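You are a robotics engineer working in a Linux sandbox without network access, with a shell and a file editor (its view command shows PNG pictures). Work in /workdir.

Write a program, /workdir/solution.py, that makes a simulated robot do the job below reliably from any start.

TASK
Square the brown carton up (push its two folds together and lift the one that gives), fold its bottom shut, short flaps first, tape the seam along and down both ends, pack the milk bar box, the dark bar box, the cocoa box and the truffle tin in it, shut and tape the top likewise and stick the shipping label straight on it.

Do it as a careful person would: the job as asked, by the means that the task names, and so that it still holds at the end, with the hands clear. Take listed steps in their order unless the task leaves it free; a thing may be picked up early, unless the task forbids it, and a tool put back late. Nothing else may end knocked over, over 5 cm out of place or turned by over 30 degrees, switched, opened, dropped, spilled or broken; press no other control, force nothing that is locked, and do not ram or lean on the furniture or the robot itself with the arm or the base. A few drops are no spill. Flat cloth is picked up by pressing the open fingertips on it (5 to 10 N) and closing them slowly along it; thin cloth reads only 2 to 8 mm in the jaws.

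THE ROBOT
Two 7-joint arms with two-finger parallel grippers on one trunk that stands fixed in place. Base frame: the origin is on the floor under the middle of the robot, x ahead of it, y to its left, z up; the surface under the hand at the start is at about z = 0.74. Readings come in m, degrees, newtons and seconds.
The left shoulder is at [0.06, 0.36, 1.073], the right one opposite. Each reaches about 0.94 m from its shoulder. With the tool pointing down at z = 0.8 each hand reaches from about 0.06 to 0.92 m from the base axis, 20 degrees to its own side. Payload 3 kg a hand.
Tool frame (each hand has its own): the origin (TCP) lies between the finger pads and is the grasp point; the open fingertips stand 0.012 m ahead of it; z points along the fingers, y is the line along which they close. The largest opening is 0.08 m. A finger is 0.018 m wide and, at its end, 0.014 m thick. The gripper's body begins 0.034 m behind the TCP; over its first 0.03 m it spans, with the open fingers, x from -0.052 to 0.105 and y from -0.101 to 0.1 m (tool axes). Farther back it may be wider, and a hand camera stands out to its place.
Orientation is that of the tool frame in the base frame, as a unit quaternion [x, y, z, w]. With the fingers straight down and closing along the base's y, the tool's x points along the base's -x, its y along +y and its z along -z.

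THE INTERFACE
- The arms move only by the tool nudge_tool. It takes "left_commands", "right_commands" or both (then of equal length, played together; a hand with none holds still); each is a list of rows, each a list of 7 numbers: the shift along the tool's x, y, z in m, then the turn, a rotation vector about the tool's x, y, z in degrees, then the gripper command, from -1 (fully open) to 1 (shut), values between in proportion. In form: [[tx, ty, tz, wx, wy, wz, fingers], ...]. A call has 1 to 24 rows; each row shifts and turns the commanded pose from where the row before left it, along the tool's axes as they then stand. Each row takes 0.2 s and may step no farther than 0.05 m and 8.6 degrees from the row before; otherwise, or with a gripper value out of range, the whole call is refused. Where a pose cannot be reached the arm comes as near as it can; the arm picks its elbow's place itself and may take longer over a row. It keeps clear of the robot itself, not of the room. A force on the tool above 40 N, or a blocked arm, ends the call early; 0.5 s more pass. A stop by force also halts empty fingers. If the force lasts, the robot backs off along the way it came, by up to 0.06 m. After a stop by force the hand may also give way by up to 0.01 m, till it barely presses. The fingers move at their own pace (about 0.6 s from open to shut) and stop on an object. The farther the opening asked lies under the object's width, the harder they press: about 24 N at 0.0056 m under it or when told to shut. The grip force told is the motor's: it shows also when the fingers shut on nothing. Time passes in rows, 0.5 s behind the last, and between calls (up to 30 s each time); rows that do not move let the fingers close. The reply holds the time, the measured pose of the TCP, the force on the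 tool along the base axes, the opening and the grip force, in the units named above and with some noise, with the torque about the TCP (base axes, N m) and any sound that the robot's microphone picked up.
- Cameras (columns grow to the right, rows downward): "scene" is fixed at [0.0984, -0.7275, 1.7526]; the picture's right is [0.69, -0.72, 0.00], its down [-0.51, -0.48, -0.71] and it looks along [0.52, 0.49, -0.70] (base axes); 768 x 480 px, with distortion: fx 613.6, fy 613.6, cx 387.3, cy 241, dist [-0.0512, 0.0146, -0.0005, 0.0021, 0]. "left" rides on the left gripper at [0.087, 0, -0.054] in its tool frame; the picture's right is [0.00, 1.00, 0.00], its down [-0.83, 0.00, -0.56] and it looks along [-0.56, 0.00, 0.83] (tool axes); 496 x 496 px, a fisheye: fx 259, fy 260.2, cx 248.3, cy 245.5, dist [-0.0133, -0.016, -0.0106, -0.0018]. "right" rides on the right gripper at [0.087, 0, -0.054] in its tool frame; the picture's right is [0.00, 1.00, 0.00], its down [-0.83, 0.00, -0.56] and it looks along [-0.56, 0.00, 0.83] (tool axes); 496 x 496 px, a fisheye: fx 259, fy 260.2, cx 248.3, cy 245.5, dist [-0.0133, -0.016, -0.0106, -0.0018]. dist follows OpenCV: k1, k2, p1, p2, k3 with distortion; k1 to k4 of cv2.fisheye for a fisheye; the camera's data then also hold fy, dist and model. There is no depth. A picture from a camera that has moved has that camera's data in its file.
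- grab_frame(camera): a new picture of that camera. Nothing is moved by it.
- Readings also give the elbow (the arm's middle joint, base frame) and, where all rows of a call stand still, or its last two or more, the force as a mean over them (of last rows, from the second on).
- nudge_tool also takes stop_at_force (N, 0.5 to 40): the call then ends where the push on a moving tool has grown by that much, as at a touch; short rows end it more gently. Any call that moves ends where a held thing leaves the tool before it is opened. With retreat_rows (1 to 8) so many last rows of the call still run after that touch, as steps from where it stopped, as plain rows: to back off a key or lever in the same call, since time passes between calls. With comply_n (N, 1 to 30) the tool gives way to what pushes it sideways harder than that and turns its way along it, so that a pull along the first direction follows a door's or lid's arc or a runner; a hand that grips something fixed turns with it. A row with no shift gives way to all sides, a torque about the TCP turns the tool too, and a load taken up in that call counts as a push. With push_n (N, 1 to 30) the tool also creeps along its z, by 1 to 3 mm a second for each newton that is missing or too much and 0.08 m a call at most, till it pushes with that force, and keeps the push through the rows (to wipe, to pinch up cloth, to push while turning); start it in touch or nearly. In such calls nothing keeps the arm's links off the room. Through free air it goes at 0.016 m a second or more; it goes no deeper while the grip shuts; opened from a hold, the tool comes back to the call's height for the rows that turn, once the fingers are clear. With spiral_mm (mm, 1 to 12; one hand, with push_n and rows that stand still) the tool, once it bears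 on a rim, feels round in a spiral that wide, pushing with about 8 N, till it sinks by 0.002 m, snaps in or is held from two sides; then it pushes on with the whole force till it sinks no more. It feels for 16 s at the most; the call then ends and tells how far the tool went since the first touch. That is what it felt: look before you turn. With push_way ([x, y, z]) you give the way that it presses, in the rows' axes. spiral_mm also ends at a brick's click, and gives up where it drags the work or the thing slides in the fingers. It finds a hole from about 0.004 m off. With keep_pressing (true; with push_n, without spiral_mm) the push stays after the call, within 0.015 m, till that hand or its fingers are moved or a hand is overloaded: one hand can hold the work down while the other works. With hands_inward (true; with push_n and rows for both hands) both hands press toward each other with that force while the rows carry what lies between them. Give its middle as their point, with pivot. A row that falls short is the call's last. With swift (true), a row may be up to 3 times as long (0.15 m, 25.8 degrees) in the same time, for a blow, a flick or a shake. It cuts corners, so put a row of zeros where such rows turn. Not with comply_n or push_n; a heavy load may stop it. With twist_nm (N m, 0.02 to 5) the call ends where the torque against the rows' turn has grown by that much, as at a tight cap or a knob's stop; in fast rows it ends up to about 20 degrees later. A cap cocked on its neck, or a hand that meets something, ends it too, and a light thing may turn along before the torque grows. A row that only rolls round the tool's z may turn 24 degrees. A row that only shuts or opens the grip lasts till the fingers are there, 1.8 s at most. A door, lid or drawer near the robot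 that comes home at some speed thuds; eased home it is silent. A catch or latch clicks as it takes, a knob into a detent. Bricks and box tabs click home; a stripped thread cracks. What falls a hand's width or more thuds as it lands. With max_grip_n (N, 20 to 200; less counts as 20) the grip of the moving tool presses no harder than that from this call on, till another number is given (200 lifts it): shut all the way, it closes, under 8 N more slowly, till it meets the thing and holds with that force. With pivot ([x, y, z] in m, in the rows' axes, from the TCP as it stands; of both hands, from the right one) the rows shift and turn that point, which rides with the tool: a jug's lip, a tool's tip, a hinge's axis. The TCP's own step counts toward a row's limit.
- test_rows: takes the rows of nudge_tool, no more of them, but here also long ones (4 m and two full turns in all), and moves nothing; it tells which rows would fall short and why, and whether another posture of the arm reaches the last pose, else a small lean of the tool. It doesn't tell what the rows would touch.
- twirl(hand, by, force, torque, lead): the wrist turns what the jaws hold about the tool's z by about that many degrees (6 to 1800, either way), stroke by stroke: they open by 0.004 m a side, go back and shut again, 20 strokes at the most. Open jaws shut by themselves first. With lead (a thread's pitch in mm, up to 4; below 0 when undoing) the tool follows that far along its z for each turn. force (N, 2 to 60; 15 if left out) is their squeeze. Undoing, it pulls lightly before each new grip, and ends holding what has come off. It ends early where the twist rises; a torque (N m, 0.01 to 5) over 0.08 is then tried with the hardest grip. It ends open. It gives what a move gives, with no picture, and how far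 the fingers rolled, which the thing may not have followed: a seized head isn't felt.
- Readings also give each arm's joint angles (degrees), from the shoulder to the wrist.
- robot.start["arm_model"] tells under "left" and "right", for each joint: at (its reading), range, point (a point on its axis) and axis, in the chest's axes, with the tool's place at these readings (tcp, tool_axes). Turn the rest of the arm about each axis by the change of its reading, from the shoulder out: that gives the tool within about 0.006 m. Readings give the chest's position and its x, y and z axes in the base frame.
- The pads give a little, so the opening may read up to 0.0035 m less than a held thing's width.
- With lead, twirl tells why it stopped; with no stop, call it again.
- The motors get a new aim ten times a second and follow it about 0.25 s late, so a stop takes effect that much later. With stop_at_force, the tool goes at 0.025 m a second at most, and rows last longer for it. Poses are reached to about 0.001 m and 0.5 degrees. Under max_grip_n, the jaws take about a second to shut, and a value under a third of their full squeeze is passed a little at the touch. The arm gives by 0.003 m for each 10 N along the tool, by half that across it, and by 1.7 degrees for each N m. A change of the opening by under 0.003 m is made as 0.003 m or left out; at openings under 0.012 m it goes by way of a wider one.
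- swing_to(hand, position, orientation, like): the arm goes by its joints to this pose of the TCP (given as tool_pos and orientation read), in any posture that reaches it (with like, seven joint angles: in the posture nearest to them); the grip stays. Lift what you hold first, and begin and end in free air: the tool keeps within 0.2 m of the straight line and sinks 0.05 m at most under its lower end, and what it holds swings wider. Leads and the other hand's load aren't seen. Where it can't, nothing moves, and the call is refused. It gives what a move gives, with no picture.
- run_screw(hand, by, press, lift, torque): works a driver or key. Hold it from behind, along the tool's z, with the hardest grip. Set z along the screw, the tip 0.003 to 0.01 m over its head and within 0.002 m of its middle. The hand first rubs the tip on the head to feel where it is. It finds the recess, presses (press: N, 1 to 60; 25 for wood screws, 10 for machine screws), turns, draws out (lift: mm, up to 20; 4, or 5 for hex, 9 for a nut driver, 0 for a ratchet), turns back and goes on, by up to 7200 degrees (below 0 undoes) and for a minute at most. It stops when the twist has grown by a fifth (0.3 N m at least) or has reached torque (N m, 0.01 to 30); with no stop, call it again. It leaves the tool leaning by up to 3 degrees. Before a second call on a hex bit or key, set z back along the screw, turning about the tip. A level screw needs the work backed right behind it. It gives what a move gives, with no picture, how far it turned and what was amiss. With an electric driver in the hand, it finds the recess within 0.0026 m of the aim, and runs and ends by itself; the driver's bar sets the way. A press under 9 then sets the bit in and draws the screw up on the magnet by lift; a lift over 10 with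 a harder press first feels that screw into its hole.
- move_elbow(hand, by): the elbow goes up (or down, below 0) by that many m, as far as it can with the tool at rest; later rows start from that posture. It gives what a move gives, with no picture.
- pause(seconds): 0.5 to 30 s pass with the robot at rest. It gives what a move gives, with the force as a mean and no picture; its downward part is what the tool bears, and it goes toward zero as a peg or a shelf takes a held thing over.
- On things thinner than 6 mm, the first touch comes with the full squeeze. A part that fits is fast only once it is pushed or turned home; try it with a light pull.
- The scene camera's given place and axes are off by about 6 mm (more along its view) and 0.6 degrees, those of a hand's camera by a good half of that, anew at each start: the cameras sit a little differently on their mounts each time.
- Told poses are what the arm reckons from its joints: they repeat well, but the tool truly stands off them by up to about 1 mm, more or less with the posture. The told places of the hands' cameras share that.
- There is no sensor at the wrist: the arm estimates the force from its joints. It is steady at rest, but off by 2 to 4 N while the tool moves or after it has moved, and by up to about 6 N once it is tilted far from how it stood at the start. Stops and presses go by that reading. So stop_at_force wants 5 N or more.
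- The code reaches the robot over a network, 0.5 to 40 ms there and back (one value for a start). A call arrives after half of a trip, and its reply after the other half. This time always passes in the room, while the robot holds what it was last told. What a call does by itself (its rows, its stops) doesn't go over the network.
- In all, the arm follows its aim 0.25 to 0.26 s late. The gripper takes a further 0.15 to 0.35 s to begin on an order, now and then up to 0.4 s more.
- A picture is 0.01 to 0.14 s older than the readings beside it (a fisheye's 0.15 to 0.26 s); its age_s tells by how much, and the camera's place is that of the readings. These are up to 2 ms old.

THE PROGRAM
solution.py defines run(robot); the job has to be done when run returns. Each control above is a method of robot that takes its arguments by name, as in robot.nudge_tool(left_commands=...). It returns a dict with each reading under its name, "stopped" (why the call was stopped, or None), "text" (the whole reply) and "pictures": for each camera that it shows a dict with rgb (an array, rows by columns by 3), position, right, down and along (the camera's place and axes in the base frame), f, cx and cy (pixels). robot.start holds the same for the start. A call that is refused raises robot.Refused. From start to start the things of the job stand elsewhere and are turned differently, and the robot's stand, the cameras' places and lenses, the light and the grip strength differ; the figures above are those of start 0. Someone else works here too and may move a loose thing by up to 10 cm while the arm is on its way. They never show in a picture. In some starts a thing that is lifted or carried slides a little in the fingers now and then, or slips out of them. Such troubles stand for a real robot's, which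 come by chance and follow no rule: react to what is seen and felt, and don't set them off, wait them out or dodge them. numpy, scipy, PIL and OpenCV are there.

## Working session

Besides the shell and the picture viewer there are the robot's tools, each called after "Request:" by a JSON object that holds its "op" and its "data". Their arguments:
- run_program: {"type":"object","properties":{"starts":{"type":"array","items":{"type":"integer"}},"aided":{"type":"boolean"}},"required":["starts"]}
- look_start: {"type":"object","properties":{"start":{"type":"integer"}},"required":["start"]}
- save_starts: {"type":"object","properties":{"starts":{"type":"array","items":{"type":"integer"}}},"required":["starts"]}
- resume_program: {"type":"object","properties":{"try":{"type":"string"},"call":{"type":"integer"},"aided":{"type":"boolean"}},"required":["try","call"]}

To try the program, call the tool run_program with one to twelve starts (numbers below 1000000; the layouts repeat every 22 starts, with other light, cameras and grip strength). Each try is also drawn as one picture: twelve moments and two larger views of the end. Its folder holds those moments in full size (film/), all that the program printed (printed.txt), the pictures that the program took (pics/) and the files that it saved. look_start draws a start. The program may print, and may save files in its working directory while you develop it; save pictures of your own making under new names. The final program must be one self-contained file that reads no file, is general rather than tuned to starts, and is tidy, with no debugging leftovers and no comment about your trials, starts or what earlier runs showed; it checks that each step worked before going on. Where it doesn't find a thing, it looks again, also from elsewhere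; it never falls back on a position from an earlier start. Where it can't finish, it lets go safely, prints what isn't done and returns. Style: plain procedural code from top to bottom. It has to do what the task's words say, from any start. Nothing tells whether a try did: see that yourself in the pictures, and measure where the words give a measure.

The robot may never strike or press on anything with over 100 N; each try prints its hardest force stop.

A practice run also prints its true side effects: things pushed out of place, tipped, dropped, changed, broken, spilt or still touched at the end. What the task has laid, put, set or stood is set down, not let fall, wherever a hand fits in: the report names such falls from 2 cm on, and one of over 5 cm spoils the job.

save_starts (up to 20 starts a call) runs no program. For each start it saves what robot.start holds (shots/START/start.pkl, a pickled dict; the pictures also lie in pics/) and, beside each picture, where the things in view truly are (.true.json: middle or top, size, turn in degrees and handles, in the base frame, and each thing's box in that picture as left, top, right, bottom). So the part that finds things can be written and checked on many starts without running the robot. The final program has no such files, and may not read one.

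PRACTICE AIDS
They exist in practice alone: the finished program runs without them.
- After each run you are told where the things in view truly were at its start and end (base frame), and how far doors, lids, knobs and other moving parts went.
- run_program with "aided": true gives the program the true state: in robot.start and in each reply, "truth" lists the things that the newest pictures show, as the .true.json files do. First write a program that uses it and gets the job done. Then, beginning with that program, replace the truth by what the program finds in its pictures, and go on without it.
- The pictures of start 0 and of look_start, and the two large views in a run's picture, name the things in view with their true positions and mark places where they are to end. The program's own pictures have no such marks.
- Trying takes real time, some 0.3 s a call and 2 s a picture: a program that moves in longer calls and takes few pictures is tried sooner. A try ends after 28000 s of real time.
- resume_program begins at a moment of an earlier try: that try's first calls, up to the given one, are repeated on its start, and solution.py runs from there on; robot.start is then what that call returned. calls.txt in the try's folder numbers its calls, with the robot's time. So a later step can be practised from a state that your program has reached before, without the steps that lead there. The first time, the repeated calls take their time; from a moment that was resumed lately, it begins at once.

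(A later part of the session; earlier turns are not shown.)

```bash
cd /workdir && python3 -c "
import pickle
d=pickle.load(open('shots/0/start.pkl','rb'))
for k,v in d.items():
    if k=='pictures':
        for c,p in v.items(): print(c,{a:(b if a!='rgb' else b.shape) for a,b in p.items()})
    else: print(k,v)
for s in range(20):
    d=pickle.load(open(f'shots/{s}/start.pkl','rb'))
    print(s,d['left_tool_pos'],d['right_tool_pos'],d['chest position'],d['pictures']['scene']['position'],d['pictures']['scene']['f'],d['pictures']['left']['f'])
"
python3 -c "
import cv2,numpy as np
ims=[cv2.imread(f'shots/{s}/pics/000_scene.png') for s in range(12)]
m=np.vstack([np.hstack(ims[i*3:i*3+3]) for i in range(4)])
cv2.imwrite('pics/m_scene.png',cv2.resize(m,None,fx=0.85,fy=0.85,interpolation=cv2.INTER_AREA))
"
```

```text
stopped None
text time_s: 0.0
left_tool_pos: [0.6232, 0.3, 1.0273]
left_orientation: [0.0, 1.0, 0.0, 0.0]
left_force: [0.0, 0.0, 0.0]
left_wrist_torque: [0.0, 0.0, 0.0]
left_finger_gap: 0.08
left_finger_force: 0.0
left_joint angles: [4.1, 5.7, 2.0, 118.1, -0.2, 56.2, 6.3]
left_elbow: [0.173, 0.349, 1.379]
right_tool_pos: [0.6192, -0.2576, 1.0568]
right_orientation: [0.0, 1.0, 0.0, 0.0]
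right_force: [0.0, 0.0, 0.0]
right_wrist_torque: [0.0, 0.0, 0.0]
right_finger_gap: 0.08
right_finger_force: 0.0
right_joint angles: [5.5, 4.3, 5.0, 115.3, -0.4, 60.4, 10.6]
right_elbow: [0.1649, -0.3431, 1.3822]
chest position: [0.0001, -0.0001, 1.0731]
chest axes: [[1.0, 0.0, 0.0], [0.0, 1.0, 0.0], [0.0, 0.0, 1.0]]
time_s 0.0
left_tool_pos [0.6232, 0.3, 1.0273]
left_orientation [0.0, 1.0, 0.0, 0.0]
left_force [0.0, 0.0, 0.0]
left_wrist_torque [0.0, 0.0, 0.0]
left_finger_gap 0.08
left_finger_force 0.0
left_joint angles [4.1, 5.7, 2.0, 118.1, -0.2, 56.2, 6.3]
left_elbow [0.173, 0.349, 1.379]
right_tool_pos [0.6192, -0.2576, 1.0568]
right_orientation [0.0, 1.0, 0.0, 0.0]
right_force [0.0, 0.0, 0.0]
right_wrist_torque [0.0, 0.0, 0.0]
right_finger_gap 0.08
right_finger_force 0.0
right_joint angles [5.5, 4.3, 5.0, 115.3, -0.4, 60.4, 10.6]
right_elbow [0.1649, -0.3431, 1.3822]
chest position [0.0001, -0.0001, 1.0731]
chest axes [[1.0, 0.0, 0.0], [0.0, 1.0, 0.0], [0.0, 0.0, 1.0]]
scene {'position': array([ 0.0984, -0.7275,  1.7526]), 'right': array([ 0.6913, -0.7225,  0.    ]), 'down': array([-0.5066, -0.4847, -0.7131]), 'along': array([ 0.5152,  0.4929, -0.7011]), 'f': 613.6, 'cx': 387.3, 'cy': 241.0, 'fy': 613.6, 'dist': array([-0.0512,  0.0146, -0.0005,  0.0021,  0.    ]), 'model': 'radial', 'age_s': 0.07, 'rgb': (480, 768, 3)}
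right {'position': array([ 0.5333, -0.2587,  1.1098]), 'right': array([-0.0014,  1.    ,  0.0011]), 'down': array([8.267e-01, 6.000e-04, 5.626e-01]), 'along': array([ 0.5626,  0.0017, -0.8267]), 'f': 259.0, 'cx': 248.3, 'cy': 245.5, 'fy': 260.2, 'dist': array([-0.0133, -0.016 , -0.0106, -0.0018]), 'model': 'fisheye', 'age_s': 0.191, 'rgb': (496, 496, 3)}
left {'position': array([0.5384, 0.3006, 1.0807]), 'right': array([-7.e-04,  1.e+00,  5.e-04]), 'down': array([8.265e-01, 4.000e-04, 5.629e-01]), 'along': array([ 5.629e-01,  8.000e-04, -8.265e-01]), 'f': 259.0, 'cx': 248.3, 'cy': 245.5, 'fy': 260.2, 'dist': array([-0.0133, -0.016 , -0.0106, -0.0018]), 'model': 'fisheye', 'age_s': 0.187, 'rgb': (496, 496, 3)}
arm_model {'left': {'at': [4.09, 5.71, 2.05, 118.11, -0.25, 56.18, 6.26], 'range': [[-164.0, 164.0], [-99.0, 99.0], [-164.0, 164.0], [6.0, 174.0], [-164.0, 164.0], [-33.0, 179.0], [-209.0, 119.0]], 'point': [[0.06, 0.36, 0.0], [0.06, 0.36, 0.0], [0.0913, 0.3578, 0.3144], [0.173, 0.349, 0.3062], [0.5358, 0.3095, 0.1611], [0.5358, 0.3095, 0.1611], [0.6232, 0.3, 0.0541]], 'axis': [[0.0, 0.0, -1.0], [0.0713, 0.9975, 0.0], [-0.0992, 0.0071, -0.995], [0.1066, 0.9943, -0.0035], [-0.8259, 0.0906, 0.5565], [0.1091, 0.994, 0.0001], [0.0, -0.0001, 1.0]], 'slides': [False, False, False, False, False, False, False], 'tcp': [0.6232, 0.3, -0.0459], 'tool_axes': [[-1.0, 0.0001, 0.0], [0.0001, 1.0, 0.0001], [0.0, 0.0001, -1.0]]}, 'right': {'at': [5.5, 4.34, 4.97, 115.28, -0.39, 60.41, 10.6], 'range': [[-164.0, 164.0], [-99.0, 99.0], [-164.0, 164.0], [6.0, 174.0], [-164.0, 164.0], [-33.0, 179.0], [-209.0, 119.0]], 'point': [[0.06, -0.36, 0.0], [0.06, -0.36, 0.0], [0.0838, -0.3577, 0.3151], [0.1647, -0.3427, 0.3089], [0.533, -0.274, 0.1909], [0.533, -0.274, 0.1909], [0.6194, -0.2577,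 0.0839]], 'axis': [[0.0, 0.0, 1.0], [-0.0958, 0.9954, 0.0], [0.0753, 0.0072, 0.9971], [-0.1814, 0.9834, 0.0066], [0.8544, 0.1609, -0.494], [-0.1847, 0.9828, 0.0006], [-0.0004, 0.0006, -1.0]], 'slides': [False, False, False, False, False, False, False], 'tcp': [0.6194, -0.2576, -0.0161], 'tool_axes': [[-1.0, -0.0007, 0.0004], [-0.0007, 1.0, 0.0006], [-0.0004, 0.0006, -1.0]]}}
0 [0.6232, 0.3, 1.0273] [0.6192, -0.2576, 1.0568] [0.0001, -0.0001, 1.0731] [ 0.0984 -0.7275  1.7526] 613.6 259.0
1 [0.5225, 0.2616, 1.0372] [0.5166, -0.1813, 0.9769] [-0.0001, -0.0, 1.0729] [ 0.3175 -0.7612  1.4363] 578.6 259.0
2 [0.4505, 0.3153, 1.0475] [0.5478, -0.1484, 1.0289] [-0.0, 0.0002, 1.0728] [ 0.5874 -0.5217  1.6512] 438.3 259.0
3 [0.6275, 0.1709, 1.0383] [0.6246, -0.2399, 1.0537] [-0.0001, -0.0001, 1.073] [ 0.2272 -0.8206  1.7567] 613.6 259.0
4 [0.5099, 0.3294, 1.0547] [0.6633, -0.2125, 1.0244] [0.0001, -0.0001, 1.073] [ 0.3085 -0.6101  1.4885] 589.3 259.0
5 [0.5703, 0.1887, 1.02] [0.5614, -0.304, 1.0811] [0.0, -0.0002, 1.0729] [0.0636 0.7026 2.1942] 613.6 259.0
6 [0.4967, 0.2595, 1.082] [0.6381, -0.2154, 0.991] [-0.0001, 0.0001, 1.0729] [0.0644 0.4325 1.8684] 613.6 259.0
7 [0.4502, 0.3097, 1.0722] [0.6519, -0.1483, 1.0544] [0.0001, -0.0001, 1.073] [0.5087 0.5481 1.6377] 504.1 259.0
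8 [0.5005, 0.1771, 1.0389] [0.5506, -0.2423, 1.0786] [-0.0, -0.0, 1.0729] [ 0.6094 -0.8609  1.6084] 481.6 259.0
9 [0.5792, 0.2688, 1.0217] [0.5155, -0.1961, 1.0564] [-0.0, -0.0, 1.073] [0.6913 0.5125 1.6631] 500.8 259.0
10 [0.5651, 0.1356, 1.053] [0.5617, -0.3288, 1.077] [-0.0, -0.0001, 1.073] [ 0.5513 -0.8401  1.5254] 428.3 259.0
11 [0.5265, 0.1509, 0.9871] [0.5814, -0.3491, 0.9868] [-0.0001, 0.0001, 1.0733] [ 0.6481 -0.6406  1.6134] 426.0 259.0
12 [0.6134, 0.3188, 1.0529] [0.5162, -0.142, 1.0631] [0.0, -0.0002, 1.0729] [ 0.3933 -0.6582  1.5115] 467.1 259.0
13 [0.5242, 0.1968, 1.0826] [0.5892, -0.2165, 0.9933] [0.0001, 0.0001, 1.0732] [ 0.4898 -0.8153  1.4602] 472.3 259.0
14 [0.6447, 0.2554, 0.9821] [0.4733, -0.2639, 1.0351] [-0.0001, 0.0001, 1.0731] [ 0.4175 -0.7841  1.5126] 437.8 259.0
15 [0.5085, 0.1116, 1.0303] [0.5199, -0.3097, 1.069] [0.0003, 0.0001, 1.0729] [0.4805 0.456  1.4863] 560.6 259.0
16 [0.4659, 0.7177, 0.9855] [0.4774, -0.2027, 1.0811] [0.0001, 0.0001, 1.0731] [ 0.586  -0.7978  1.5203] 461.1 259.0
17 [0.5895, 0.2497, 1.0511] [0.5536, -0.2326, 1.0067] [0.0001, 0.0, 1.0731] [ 0.36   -0.6766  1.5708] 508.7 259.0
18 [0.5458, 0.2301, 1.0177] [0.5781, -0.191, 0.9994] [0.0, 0.0002, 1.0731] [ 0.5277 -0.7282  1.4928] 434.4 259.0
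19 [0.5617, 0.1994, 1.074] [0.5385, -0.2539, 1.0375] [-0.0001, -0.0001, 1.073] [ 0.1853 -0.9068  2.2435] 613.6 259.0
```

View /workdir/pics/m_scene.png

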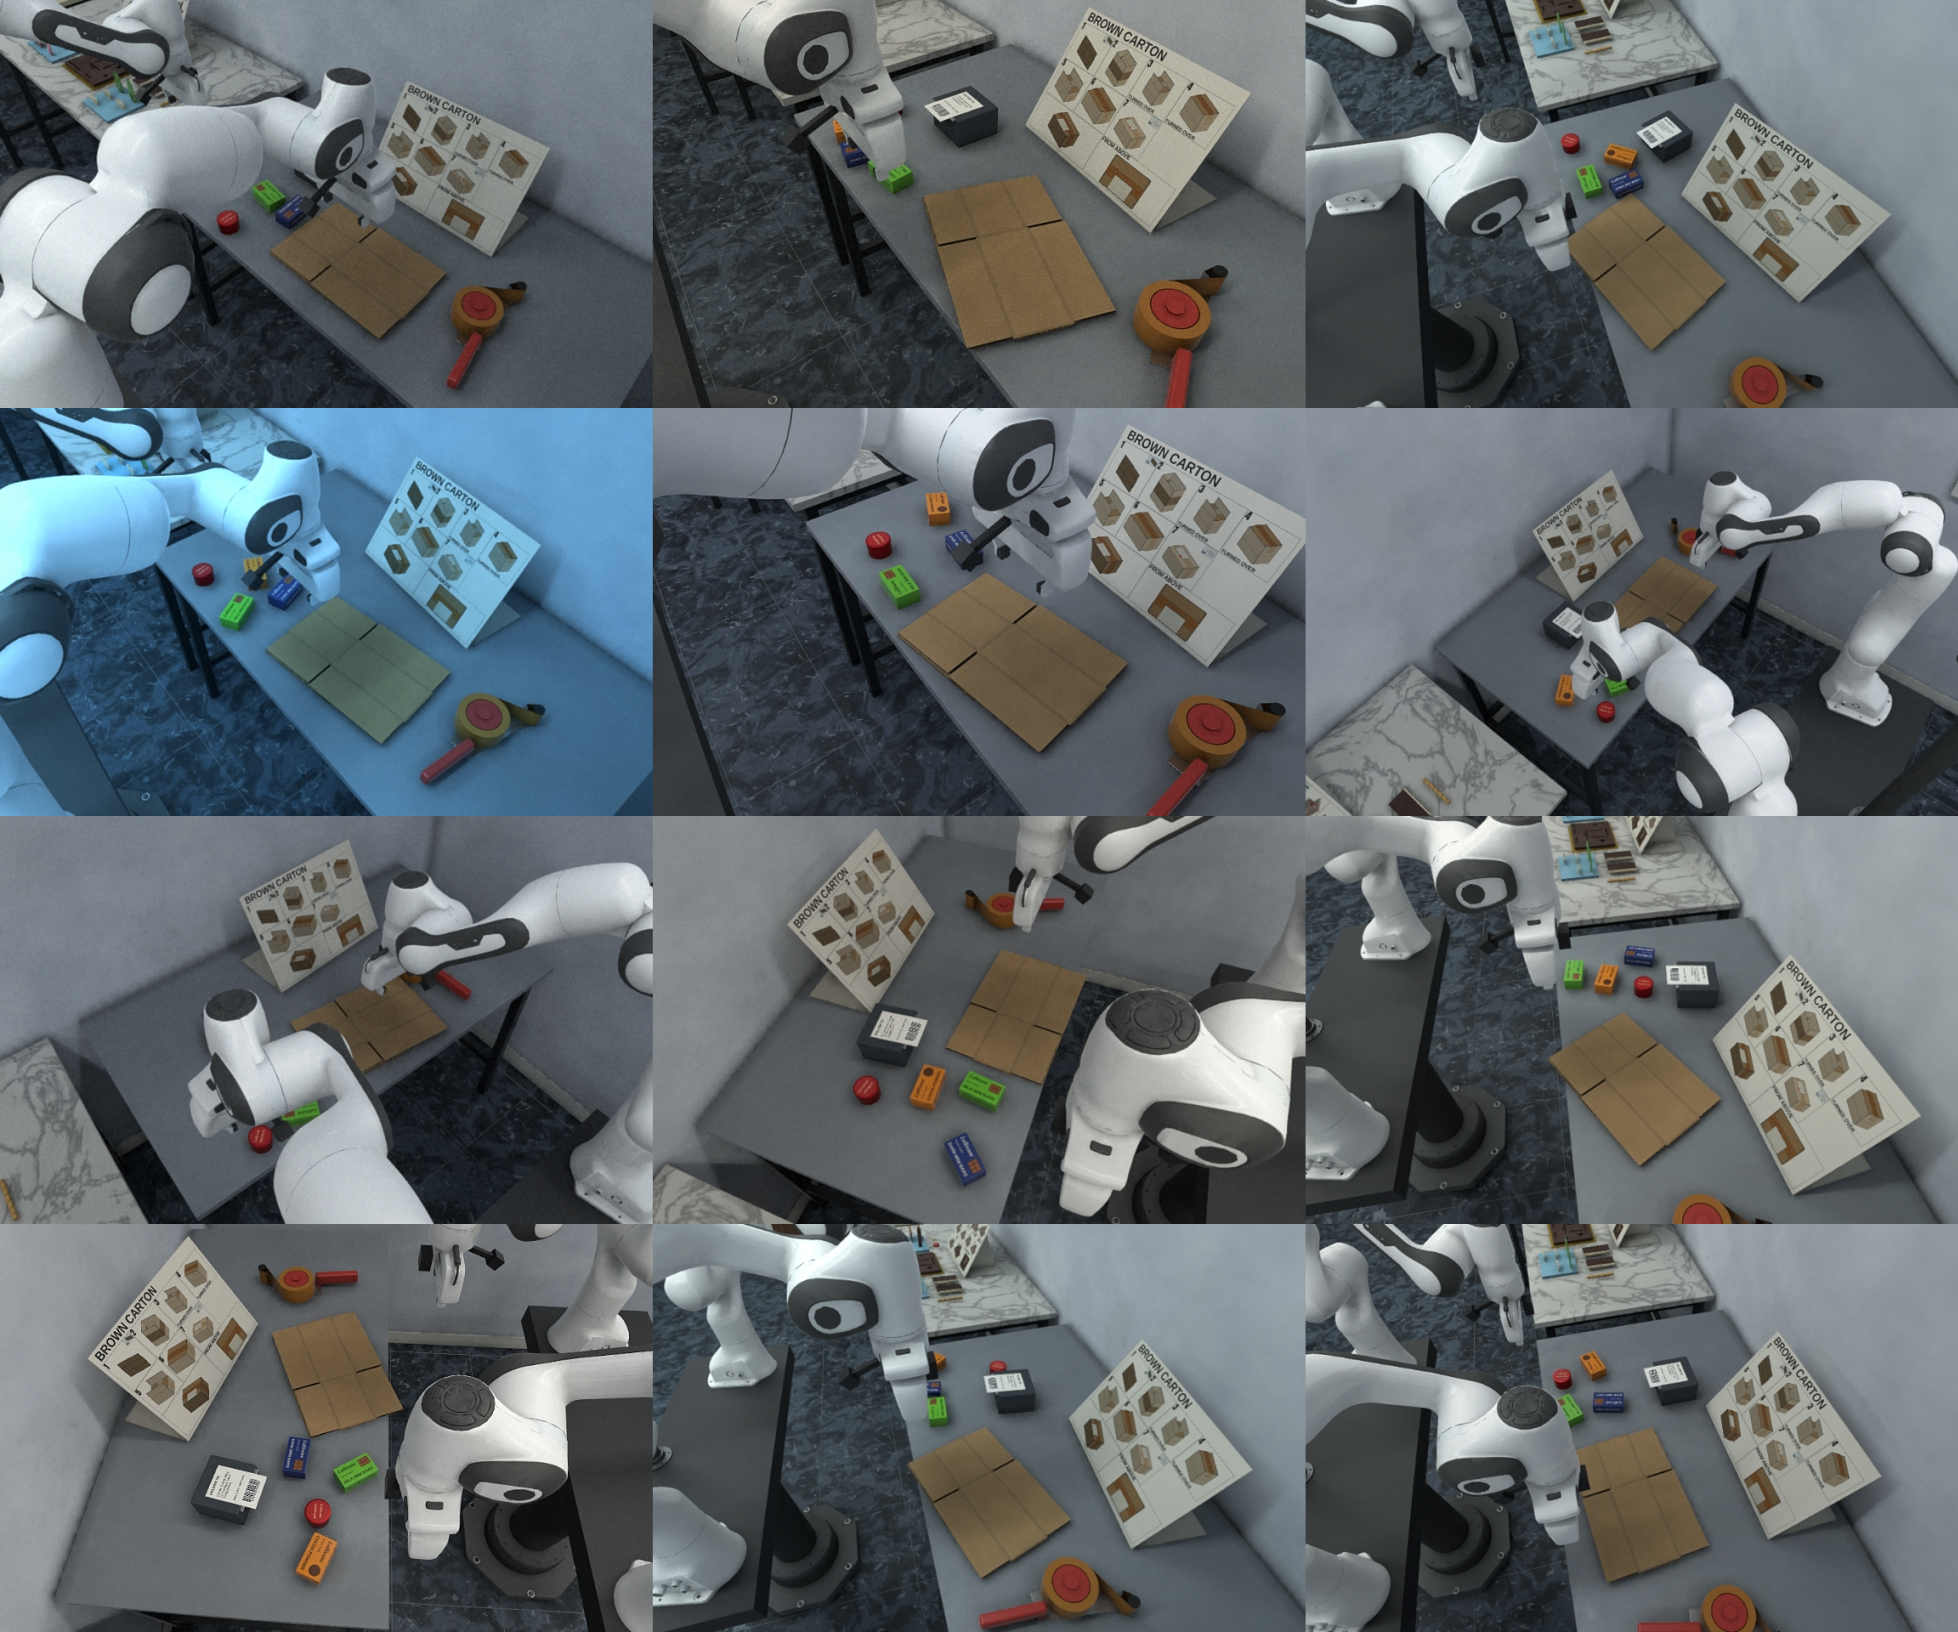

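```bash
mkdir -p /workdir/dev && cd /workdir/dev && cat > lib0.py << 'EOF'
import math
import numpy as np
import cv2
from scipy.spatial.transform import Rotation as Rot

S = {}
DOWN = np.array([[-1.0, 0, 0], [0, 1, 0], [0, 0, -1]])


def V(*a):
    return np.array(a, float)


def unit(v):
    v = np.asarray(v, float)
    return v / np.linalg.norm(v)


def rot(axis, deg):
    return Rot.from_rotvec(unit(axis) * math.radians(deg)).as_matrix()


def frame(z, y):
    z = unit(z)
    y = np.asarray(y, float)
    y = unit(y - z * (y @ z))
    return np.column_stack([np.cross(y, z), y, z])


def note(r):
    S['last'] = r
    for h in ('left', 'right'):
        if h + '_tool_pos' in r:
            S[h] = (np.array(r[h + '_tool_pos']), Rot.from_quat(r[h + '_orientation']).as_matrix())
    return r


def begin(robot):
    S['robot'] = robot
    note(robot.start)
    S['grip'] = {'left': -1.0, 'right': -1.0}


def path_rows(p, R, way, g, step=0.045, turn=8.0):
    rows = []
    for w in way:
        p1, R1 = np.asarray(w[0], float), w[1]
        if len(w) > 2:
            g = w[2]
        rv = Rot.from_matrix(R.T @ R1).as_rotvec()
        n = max(1, math.ceil(np.linalg.norm(p1 - p) / step), math.ceil(math.degrees(np.linalg.norm(rv)) / turn))
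        d = (p1 - p) / n
        for i in range(n):
            rows.append([*map(float, R.T @ d), *map(float, np.degrees(rv / n)), float(g)])
            R = R @ Rot.from_rotvec(rv / n).as_matrix()
        p = p1
    return rows, g


def move(left=None, right=None, step=0.045, turn=8.0, **kw):
    rows = {}
    for h, way in (('left', left), ('right', right)):
        if way is not None:
            rows[h], S['grip'][h] = path_rows(*S[h], way, S['grip'][h], step, turn)
    n = max(len(r) for r in rows.values())
    for h in rows:
        rows[h] += [[0, 0, 0, 0, 0, 0, rows[h][-1][6]]] * (n - len(rows[h]))
    for i in range(0, n, 24):
        r = note(S['robot'].nudge_tool(**{h + '_commands': rows[h][i:i + 24] for h in rows}, **kw))
        if r['stopped']:
            print('STOPPED', r['stopped'])
            break
    return r


def cam_pose(target, along, dist, y):
    along = unit(along)
    F = frame(along, y)
    C = np.column_stack([np.cross([0, 1, 0], unit([-0.56, 0, 0.83])), [0, 1, 0], unit([-0.56, 0, 0.83])])
    R = F @ C.T
    return np.asarray(target) - along * dist - R @ V(0.087, 0, -0.054), R
EOF
cat > e1.py << 'EOF'

def run(robot):
    begin(robot)
    print(robot.start.keys())
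    r = move(right=[cam_pose(V(1.03, -0.2, 0.88), V(1, 0, -0.6), 0.32, V(0, 1, 0))], left=[(V(0.80, 0.10, 0.95), DOWN)])
    print(r['text']); print(r.keys(), r.get('pictures', {}).keys())
    r = robot.grab_frame(camera='right'); print(r['text']); print(r.keys())
    robot.grab_frame(camera='left')
    r = move(right=[cam_pose(V(1.05, -0.2, 0.92), V(1, 0, -0.6), 0.22, V(0, 1, 0))], left=[cam_pose(V(0.88, 0.1, 0.8), V(1, 0, -1.0), 0.2, V(0, 1, 0))])
    print(r['text'])
    robot.grab_frame(camera='right'); robot.grab_frame(camera='left')
    r = move(right=[(V(0.75, -0.3, 1.0), DOWN), cam_pose(V(0.8, -0.56, 0.77), V(0.0, 0, -1), 0.25, V(0, 1, 0))], left=[(V(0.75, 0.3, 1.0), DOWN),cam_pose(V(0.88, 0.1, 0.8), V(0, -1, -0.6), 0.24, V(1, 0, 0))])
    print(r['text'])
    robot.grab_frame(camera='right'); robot.grab_frame(camera='left')
    r = move(right=[cam_pose(V(0.82, -0.56, 0.77), V(0.0, 0, -1), 0.18, V(0, 1, 0))])
    robot.grab_frame(camera='right')
    r = move(right=[(V(0.75, -0.45, 0.95), DOWN), cam_pose(V(0.8, -0.56, 0.77), V(0.0, -1, -0.7), 0.22, V(1, 0, 0))])
    print(r['text'])
    robot.grab_frame(camera='right')
    robot.grab_frame(camera='scene')
EOF
cat lib0.py e1.py > ../solution.py
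```

```text
(no output)
```

Request:
{"op": "run_program", "data": {"starts": [0], "aided": true}}

```text
start 0: the program ran to its end; ended at 13 s after 14 calls; force stops 0; side effects: none; picture: runs/002_start0/film.png
truly, at the start (base frame, m): milk bar box middle [0.729, 0.124, 0.758], turned 82.0 degrees; brown carton inside top [0.685, -0.125, 0.818], turned -90.0 degrees; dark bar box middle [0.736, 0.031, 0.758], turned -175.0 degrees; cocoa box middle [0.746, 0.288, 0.758], turned -2.0 degrees; truffle tin middle [0.588, 0.124, 0.758], turned 180.0 degrees; shipping label middle [0.88, 0.1, 0.815], turned -90.0 degrees; brown carton back bottom flap middle [0.641, -0.275, 0.751], turned to 0.0 degrees (shut 90.0, open 0.0); brown carton right bottom flap middle [0.645, -0.31, 0.744], turned to -0.0 degrees (shut 90.0, open 0.0); brown carton back wall middle [0.73, -0.275, 0.751], turned to 178.0 degrees (shut 90.0, open 0.0); brown carton right wall middle [0.73, -0.31, 0.744], turned to 2.0 degrees (shut 90.0, open 0.0); brown carton front bottom flap middle [0.641, -0.125, 0.742], turned to 0.0 degrees (shut 90.0, open 0.0); brown carton left bottom flap middle [0.645, -0.09, 0.748], turned to 0.0 degrees (shut 90.0, open 0.0); brown carton back top flap middle [0.819, -0.275, 0.751], turned to 0.0 degrees (shut 90.0, open 0.0); brown carton left wall middle [0.73, -0.09, 0.748], turned to 2.0 degrees (shut 90.0, open 0.0); brown carton right top flap middle [0.815, -0.31, 0.744], turned to -0.0 degrees (shut 90.0, open 0.0); brown carton front top flap middle [0.819, -0.125, 0.742], turned to 0.0 degrees (shut 90.0, open 0.0)
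truly, at the end (base frame, m): milk bar box middle [0.729, 0.124, 0.758], turned 82.0 degrees; brown carton inside top [0.685, -0.125, 0.818], turned -90.0 degrees; dark bar box middle [0.736, 0.031, 0.758], turned -175.0 degrees; cocoa box middle [0.746, 0.288, 0.758], turned -2.0 degrees; truffle tin middle [0.588, 0.124, 0.758], turned 180.0 degrees; shipping label middle [0.88, 0.1, 0.815], turned -90.0 degrees; red tape gun middle [0.764, -0.516, 0.769], turned 10.0 degrees; brown carton right wall middle [0.73, -0.31, 0.744], turned to 2.0 degrees (shut 90.0, open 0.0); brown carton back top flap middle [0.819, -0.275, 0.751], turned to 0.0 degrees (shut 90.0, open 0.0); brown carton back wall middle [0.73, -0.275, 0.751], turned to 178.0 degrees (shut 90.0, open 0.0); brown carton right bottom flap middle [0.645, -0.31, 0.744], turned to -0.0 degrees (shut 90.0, open 0.0); brown carton back bottom flap middle [0.641, -0.275, 0.751], turned to 0.0 degrees (shut 90.0, open 0.0); label feeder middle [0.906, 0.1, 0.777], turned -90.0 degrees; carton leaflet middle [1.079, -0.22, 0.873], turned -90.0 degrees; brown carton front top flap middle [0.819, -0.125, 0.742], turned to 0.0 degrees (shut 90.0, open 0.0); brown carton left top flap middle [0.815, -0.09, 0.748], turned to 0.0 degrees (shut 90.0, open 0.0)
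truly, parts that move: brown carton back bottom flap turns from 90 (shut) to 0 (open) degrees: 0 at the start, 0 to 0 on the way, 0 at the end; brown carton right bottom flap turns from 90 (shut) to 0 (open) degrees: -0 at the start, -0 to -0 on the way, -0 at the end; brown carton back wall turns from 90 (shut) to 0 (open) degrees: 178 at the start, 178 to 178 on the way, 178 at the end; brown carton right wall turns from 90 (shut) to 0 (open) degrees: 2 at the start, 2 to 2 on the way, 2 at the end; brown carton front bottom flap turns from 90 (shut) to 0 (open) degrees: 0 at the start, 0 to 0 on the way, 0 at the end; brown carton left bottom flap turns from 90 (shut) to 0 (open) degrees: 0 at the start, 0 to 0 on the way, 0 at the end; brown carton back top flap turns from 90 (shut) to 0 (open) degrees: 0 at the start, 0 to 0 on the way, 0 at the end; brown carton left wall turns from 90 (shut) to 0 (open) degrees: 2 at the start, 2 to 2 on the way, 2 at the end
1, 22.5]
left_elbow: [0.3531, 0.2629, 1.178]
right_tool_pos: [0.9231, -0.2001, 1.0257]
right_orientation: [0.001, 0.976, 0.0, 0.216]
right_force: [-0.6, -0.7, 0.3]
right_wrist_torque: [0.16, 0.2, 0.03]
right_finger_gap: 0.08
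right_finger_force: 0.0
right_joint angles: [10.7, 66.5, 2.2, 27.7, -7.7, 61.3, 13.5]
right_elbow: [0.3761, -0.297, 1.1229]
right hand out of reach, approached as far as the arm can: row 2 (row 2: the arm is stretched; short by 0.005 m and 0.0 degrees)
left joints allow a turn about the tool's z of: [240.0, -110.0]
right joints allow a turn about the tool's z of: [110.0, -220.0]
chest position: [0.0001, -0.0001, 1.0731]
chest axes: [[1.0, 0.0, 0.0], [0.0, 1.0, 0.0], [0.0, 0.0, 1.0]]
time_s: 7.8
left_tool_pos: [0.7833, 0.2763, 0.9781]
left_orientation: [0.19, 0.98, -0.042, 0.041]
left_force: [-0.7, 0.0, -0.5]
left_wrist_torque: [-0.04, 0.03, 0.13]
left_finger_gap: 0.08
left_finger_force: 0.1
left_joint angles: [-1.3, 35.0, 8.7, 83.5, 0.4, 57.7, -16.5]
left_elbow: [0.3079, 0.3531, 1.2851]
right_tool_pos: [0.7943, -0.4247, 0.9654]
right_orientation: [-0.003, 0.99, -0.002, -0.14]
right_force: [-1.5, 0.4, 0.4]
right_wrist_torque: [-0.05, -0.01, -0.12]
right_finger_gap: 0.08
right_finger_force: 0.1
right_joint angles: [-6.1, 66.3, 5.6, 26.5, -6.4, 103.4, -4.0]
right_elbow: [0.3808, -0.3859, 1.1249]
right hand out of reach, approached as far as the arm can: row 9 (row 9: the arm is stretched; short by 0.027 m and 3.0 degrees)
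left joints allow a turn about the tool's z of: [210.0, -150.0]
right joints allow a turn about the tool's z of: [120.0, -210.0]
chest position: [0.0001, -0.0001, 1.0731]
chest axes: [[1.0, -0.0001, 0.0], [0.0001, 1.0, 0.0], [0.0, 0.0, 1.0]]
time_s: 13.2
left_tool_pos: [0.7832, 0.276, 0.9783]
left_orientation: [0.19, 0.98, -0.042, 0.041]
left_force: [-0.3, 3.4, -1.0]
left_wrist_torque: [-0.3, -0.05, -0.11]
left_finger_gap: 0.08
left_finger_force: 0.2
left_joint angles: [-1.3, 35.0, 8.7, 83.5, 0.4, 57.7, -16.4]
left_elbow: [0.3079, 0.3531, 1.2851]
right_tool_pos: [0.7988, -0.4809, 0.8752]
right_orientation: [0.698, 0.694, -0.127, 0.126]
right_force: [-1.4, -0.1, -0.6]
right_wrist_torque: [-0.12, 0.01, -0.03]
right_finger_gap: 0.08
right_finger_force: 0.1
right_joint angles: [11.8, 51.0, -24.0, 76.7, -2.6, 53.7, 88.2]
right_elbow: [0.354, -0.3328, 1.2131]
right joints allow a turn about the tool's z of: [50.0, -320.0]
chest position: [0.0001, -0.0001, 1.0731]
chest axes: [[1.0, 0.0, 0.0], [0.0, 1.0, 0.0], [0.0, 0.0, 1.0]]
```

```bash
cd /workdir; ls runs/002_start0 runs/002_start0/*/; cat runs/002_start0/calls.txt; head -c 5000 runs/002_start0/printed.txt
```

```text
runs/002_start0:
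calls.txt
film
film.png
pics
printed.txt
solution.py

runs/002_start0/film/:
00_0s.png
01_0s.png
02_8s.png
03_8s.png
04_8s.png
05_13s.png
06_13s.png
07_13s.png
08_13s.png
09_13s.png
10_13s.png
11_13s.png

runs/002_start0/pics/:
000_left.json
000_left.png
000_right.json
000_right.png
000_scene.json
000_scene.png
002_right.json
002_right.png
003_left.json
003_left.png
005_right.json
005_right.png
006_left.json
006_left.png
009_right.json
009_right.png
010_left.json
010_left.png
012_right.json
012_right.png
015_right.json
015_right.png
016_scene.json
016_scene.png
1 2.7 s nudge_tool
2 2.7 s grab_frame
3 2.7 s grab_frame
4 4.6 s nudge_tool
5 4.6 s grab_frame
6 4.6 s grab_frame
7 7.8 s nudge_tool
8 7.8 s grab_frame
9 7.8 s grab_frame
10 8.7 s nudge_tool
11 8.7 s grab_frame
12 13.2 s nudge_tool
13 13.3 s grab_frame
14 13.3 s grab_frame
dict_keys(['stopped', 'text', 'time_s', 'left_tool_pos', 'left_orientation', 'left_force', 'left_wrist_torque', 'left_finger_gap', 'left_finger_force', 'left_joint angles', 'left_elbow', 'right_tool_pos', 'right_orientation', 'right_force', 'right_wrist_torque', 'right_finger_gap', 'right_finger_force', 'right_joint angles', 'right_elbow', 'chest position', 'chest axes', 'truth', 'pictures', 'arm_model'])
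time_s: 2.7
left_tool_pos: [0.8005, 0.0996, 0.9499]
left_orientation: [0.0, 1.0, 0.0, 0.0]
left_force: [-1.6, 0.7, -1.0]
left_wrist_torque: [0.03, -0.15, -0.06]
left_finger_gap: 0.08
left_finger_force: 0.1
left_joint angles: [16.8, 54.7, 4.9, 52.1, -4.2, 73.3, 20.9]
left_elbow: [0.3499, 0.265, 1.1881]
right_tool_pos: [0.8577, -0.1988, 1.0326]
right_orientation: [0.001, 0.976, 0.0, 0.216]
right_force: [-0.6, -1.7, -1.8]
right_wrist_torque: [0.03, -0.04, -0.01]
right_finger_gap: 0.08
right_finger_force: 0.1
right_joint angles: [10.5, 39.4, 2.3, 74.5, -9.7, 42.1, 17.8]
right_elbow: [0.3189, -0.3089, 1.265]
left joints allow a turn about the tool's z of: [240.0, -100.0]
right joints allow a turn about the tool's z of: [120.0, -240.0]
chest position: [0.0001, -0.0001, 1.0731]
chest axes: [[1.0, 0.0, 0.0], [0.0, 1.0, 0.0], [0.0, 0.0, 1.0]]
dict_keys(['stopped', 'text', 'time_s', 'left_tool_pos', 'left_orientation', 'left_force', 'left_wrist_torque', 'left_finger_gap', 'left_finger_force', 'left_joint angles', 'left_elbow', 'right_tool_pos', 'right_orientation', 'right_force', 'right_wrist_torque', 'right_finger_gap', 'right_finger_force', 'right_joint angles', 'right_elbow', "left joints allow a turn about the tool's z of", "right joints allow a turn about the tool's z of", 'chest position', 'chest axes', 'truth', 'pictures']) dict_keys([])
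taken
dict_keys(['stopped', 'text', 'taken', 'truth', 'pictures'])
time_s: 4.6
left_tool_pos: [0.8337, 0.1002, 0.9051]
left_orientation: [-0.001, 0.995, 0.0, 0.096]
left_force: [-0.7, 1.4, -2.3]
left_wrist_torque: [-0.1, -0.14, 0.03]
left_finger_gap: 0.08
left_finger_force: 0.0
left_joint angles: [17.6, 56.6, 2.7, 58.1, -7.1, 55.1, 22.5]
left_elbow: [0.3531, 0.2629, 1.178]
right_tool_pos: [0.9231, -0.2001, 1.0257]
right_orientation: [0.001, 0.976, 0.0, 0.216]
right_force: [-0.6, -0.7, 0.3]
right_wrist_torque: [0.16, 0.2, 0.03]
right_finger_gap: 0.08
right_finger_force: 0.0
right_joint angles: [10.7, 66.5, 2.2, 27.7, -7.7, 61.3, 13.5]
right_elbow: [0.3761, -0.297, 1.1229]
right hand out of reach, approached as far as the arm can: row 2 (row 2: the arm is stretched; short by 0.005 m and 0.0 degrees)
left joints allow a turn about the tool's z of: [240.0, -110.0]
right joints allow a turn about the tool's z of: [110.0, -220.0]
chest position: [0.0001, -0.0001, 1.0731]
chest axes: [[1.0, 0.0, 0.0], [0.0, 1.0, 0.0], [0.0, 0.0, 1.0]]
time_s: 7.8
left_tool_pos: [0.7833, 0.2763, 0.9781]
left_orientation: [0.19, 0.98, -0.042, 0.041]
left_force: [-0.7, 0.0, -0.5]
left_wrist_torque: [-0.04, 0.03, 0.13]
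left_finger_gap: 0.08
left_finger_force: 0.1
left_joint angles: [-1.3, 35.0, 8.7, 83.5, 0.4, 57.7, -16.5]
left_elbow: [0.3079, 0.3531, 1.2851]
right_tool_pos: [0.7943, -0.4247, 0.9654]
right_orientation: [-0.003, 0.99, -0.002, -0.14]
right_force: [-1.5, 0.4, 0.4]
right_wrist_torque: [-0.05, -0.01, -0.12]
right_finger_gap: 0.08
right_finger_force: 0.1
right_joint angles: [-6.1, 66.3, 5.6, 26.5, -6.4, 103.4, -4.0]
right_elbow: [0.3808, -0.3859, 1.1249]
right hand out of reach, approached as far as the arm can: row 9 (row 9: the arm is stretched; short by 0.027 m and 3.0 degrees)
left joints allow a turn about the tool's z of: [210.0, -150.0]
right joints allow a turn about the tool's z of: [120.0, -210.0]
chest position: [0.0001, -0.0001, 1.0731]
chest axes: [[1.0, -0.0001, 0.0], [0.0001, 1.0, 0.0], [0.0, 0.0, 1.0]]
time_s: 13.2
left_tool_pos: [0.7832, 0.276, 0.9783]
left_orientation: [0.19, 0.98, -0.042, 0.041]
left_force: [-0.3, 3.4, -1.0]
left_wrist_torque: [-0.3, -0.05, -0.11]
left_finger_gap: 0.08
left_finger_force: 0.2
left_joint angles: [-1.3, 35.0, 8.7, 83.5, 0.4, 57.7, -16.4]
left_elbow: [0.3079, 0.3531, 1.2851]
right_tool_pos: [0.7988, -0.4809, 0.8752]
right_orientation: [0.698, 0.694, -0.127, 0.126]
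right_force: [-1.4, -0.1, -0.6]
right_wrist_torque: [-0.12, 0.01, -0.03]
right_finger_gap: 0.08
right_finger_force: 0.1
right_joint angles: [11.8, 51.0, -24.0, 76.7, -2.6, 53.7, 88.2]
right_elbow: [0.354, -0.3328, 1.2131]
right joints allow a turn about the tool's z of: [50.0, -320.0]
chest position: [0.0001, -0.0001, 1.0731]
chest axes: [[1.0, 0.0, 0.0], [0.0, 1.0, 0.0], [0.0, 0.0, 1.0]]
```

```bash
cd /workdir && cat > dev/mont.py << 'EOF'
import sys, cv2, numpy as np
def mont(files, out, cols=2, scale=1.0, crop=None):
    ims=[]
    for f in files:
        im=cv2.imread(f) if isinstance(f,str) else f
        if crop: im=im[crop[1]:crop[3],crop[0]:crop[2]]
        im=cv2.resize(im,None,fx=scale,fy=scale,interpolation=cv2.INTER_CUBIC if scale>1 else cv2.INTER_AREA)
        if isinstance(f,str): cv2.putText(im,f.split('/')[-1][:-4],(5,16),cv2.FONT_HERSHEY_SIMPLEX,0.5,(0,255,255),1)
        ims.append(im)
    H=max(i.shape[0] for i in ims); W=max(i.shape[1] for i in ims)
    rows=(len(ims)+cols-1)//cols
    m=np.zeros((rows*H,cols*W,3),np.uint8)
    for k,im in enumerate(ims):
        m[(k//cols)*H:(k//cols)*H+im.shape[0],(k%cols)*W:(k%cols)*W+im.shape[1]]=im
    cv2.imwrite(out,m)
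if __name__=='__main__':
    mont(sys.argv[3:], '/workdir/pics/m.png', int(sys.argv[1]), float(sys.argv[2]))
EOF
cd runs/002_start0/pics; python3 /workdir/dev/mont.py 2 1.9 002_right.png 005_right.png
```

```text
(no output)
```

View /workdir/pics/m.png

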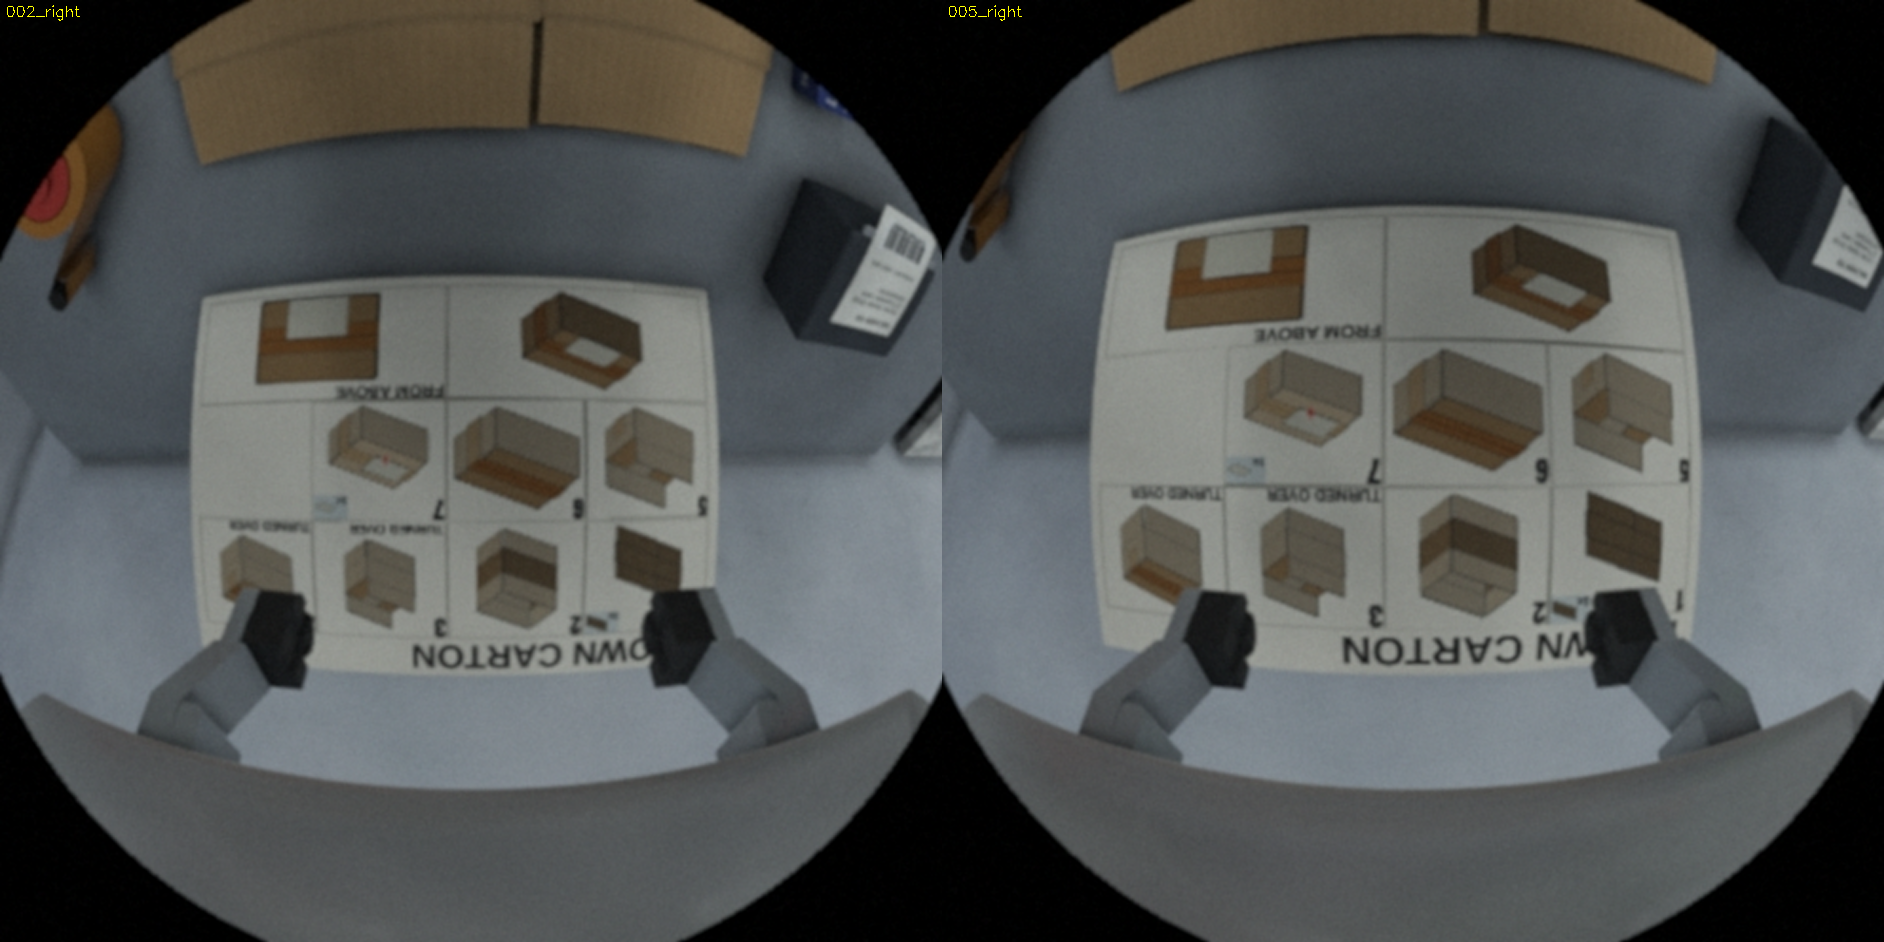

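```bash
cd /workdir/runs/002_start0/pics; python3 /workdir/dev/mont.py 2 1.9 009_right.png 012_right.png 015_right.png 006_left.png
```

```text
(no output)
```

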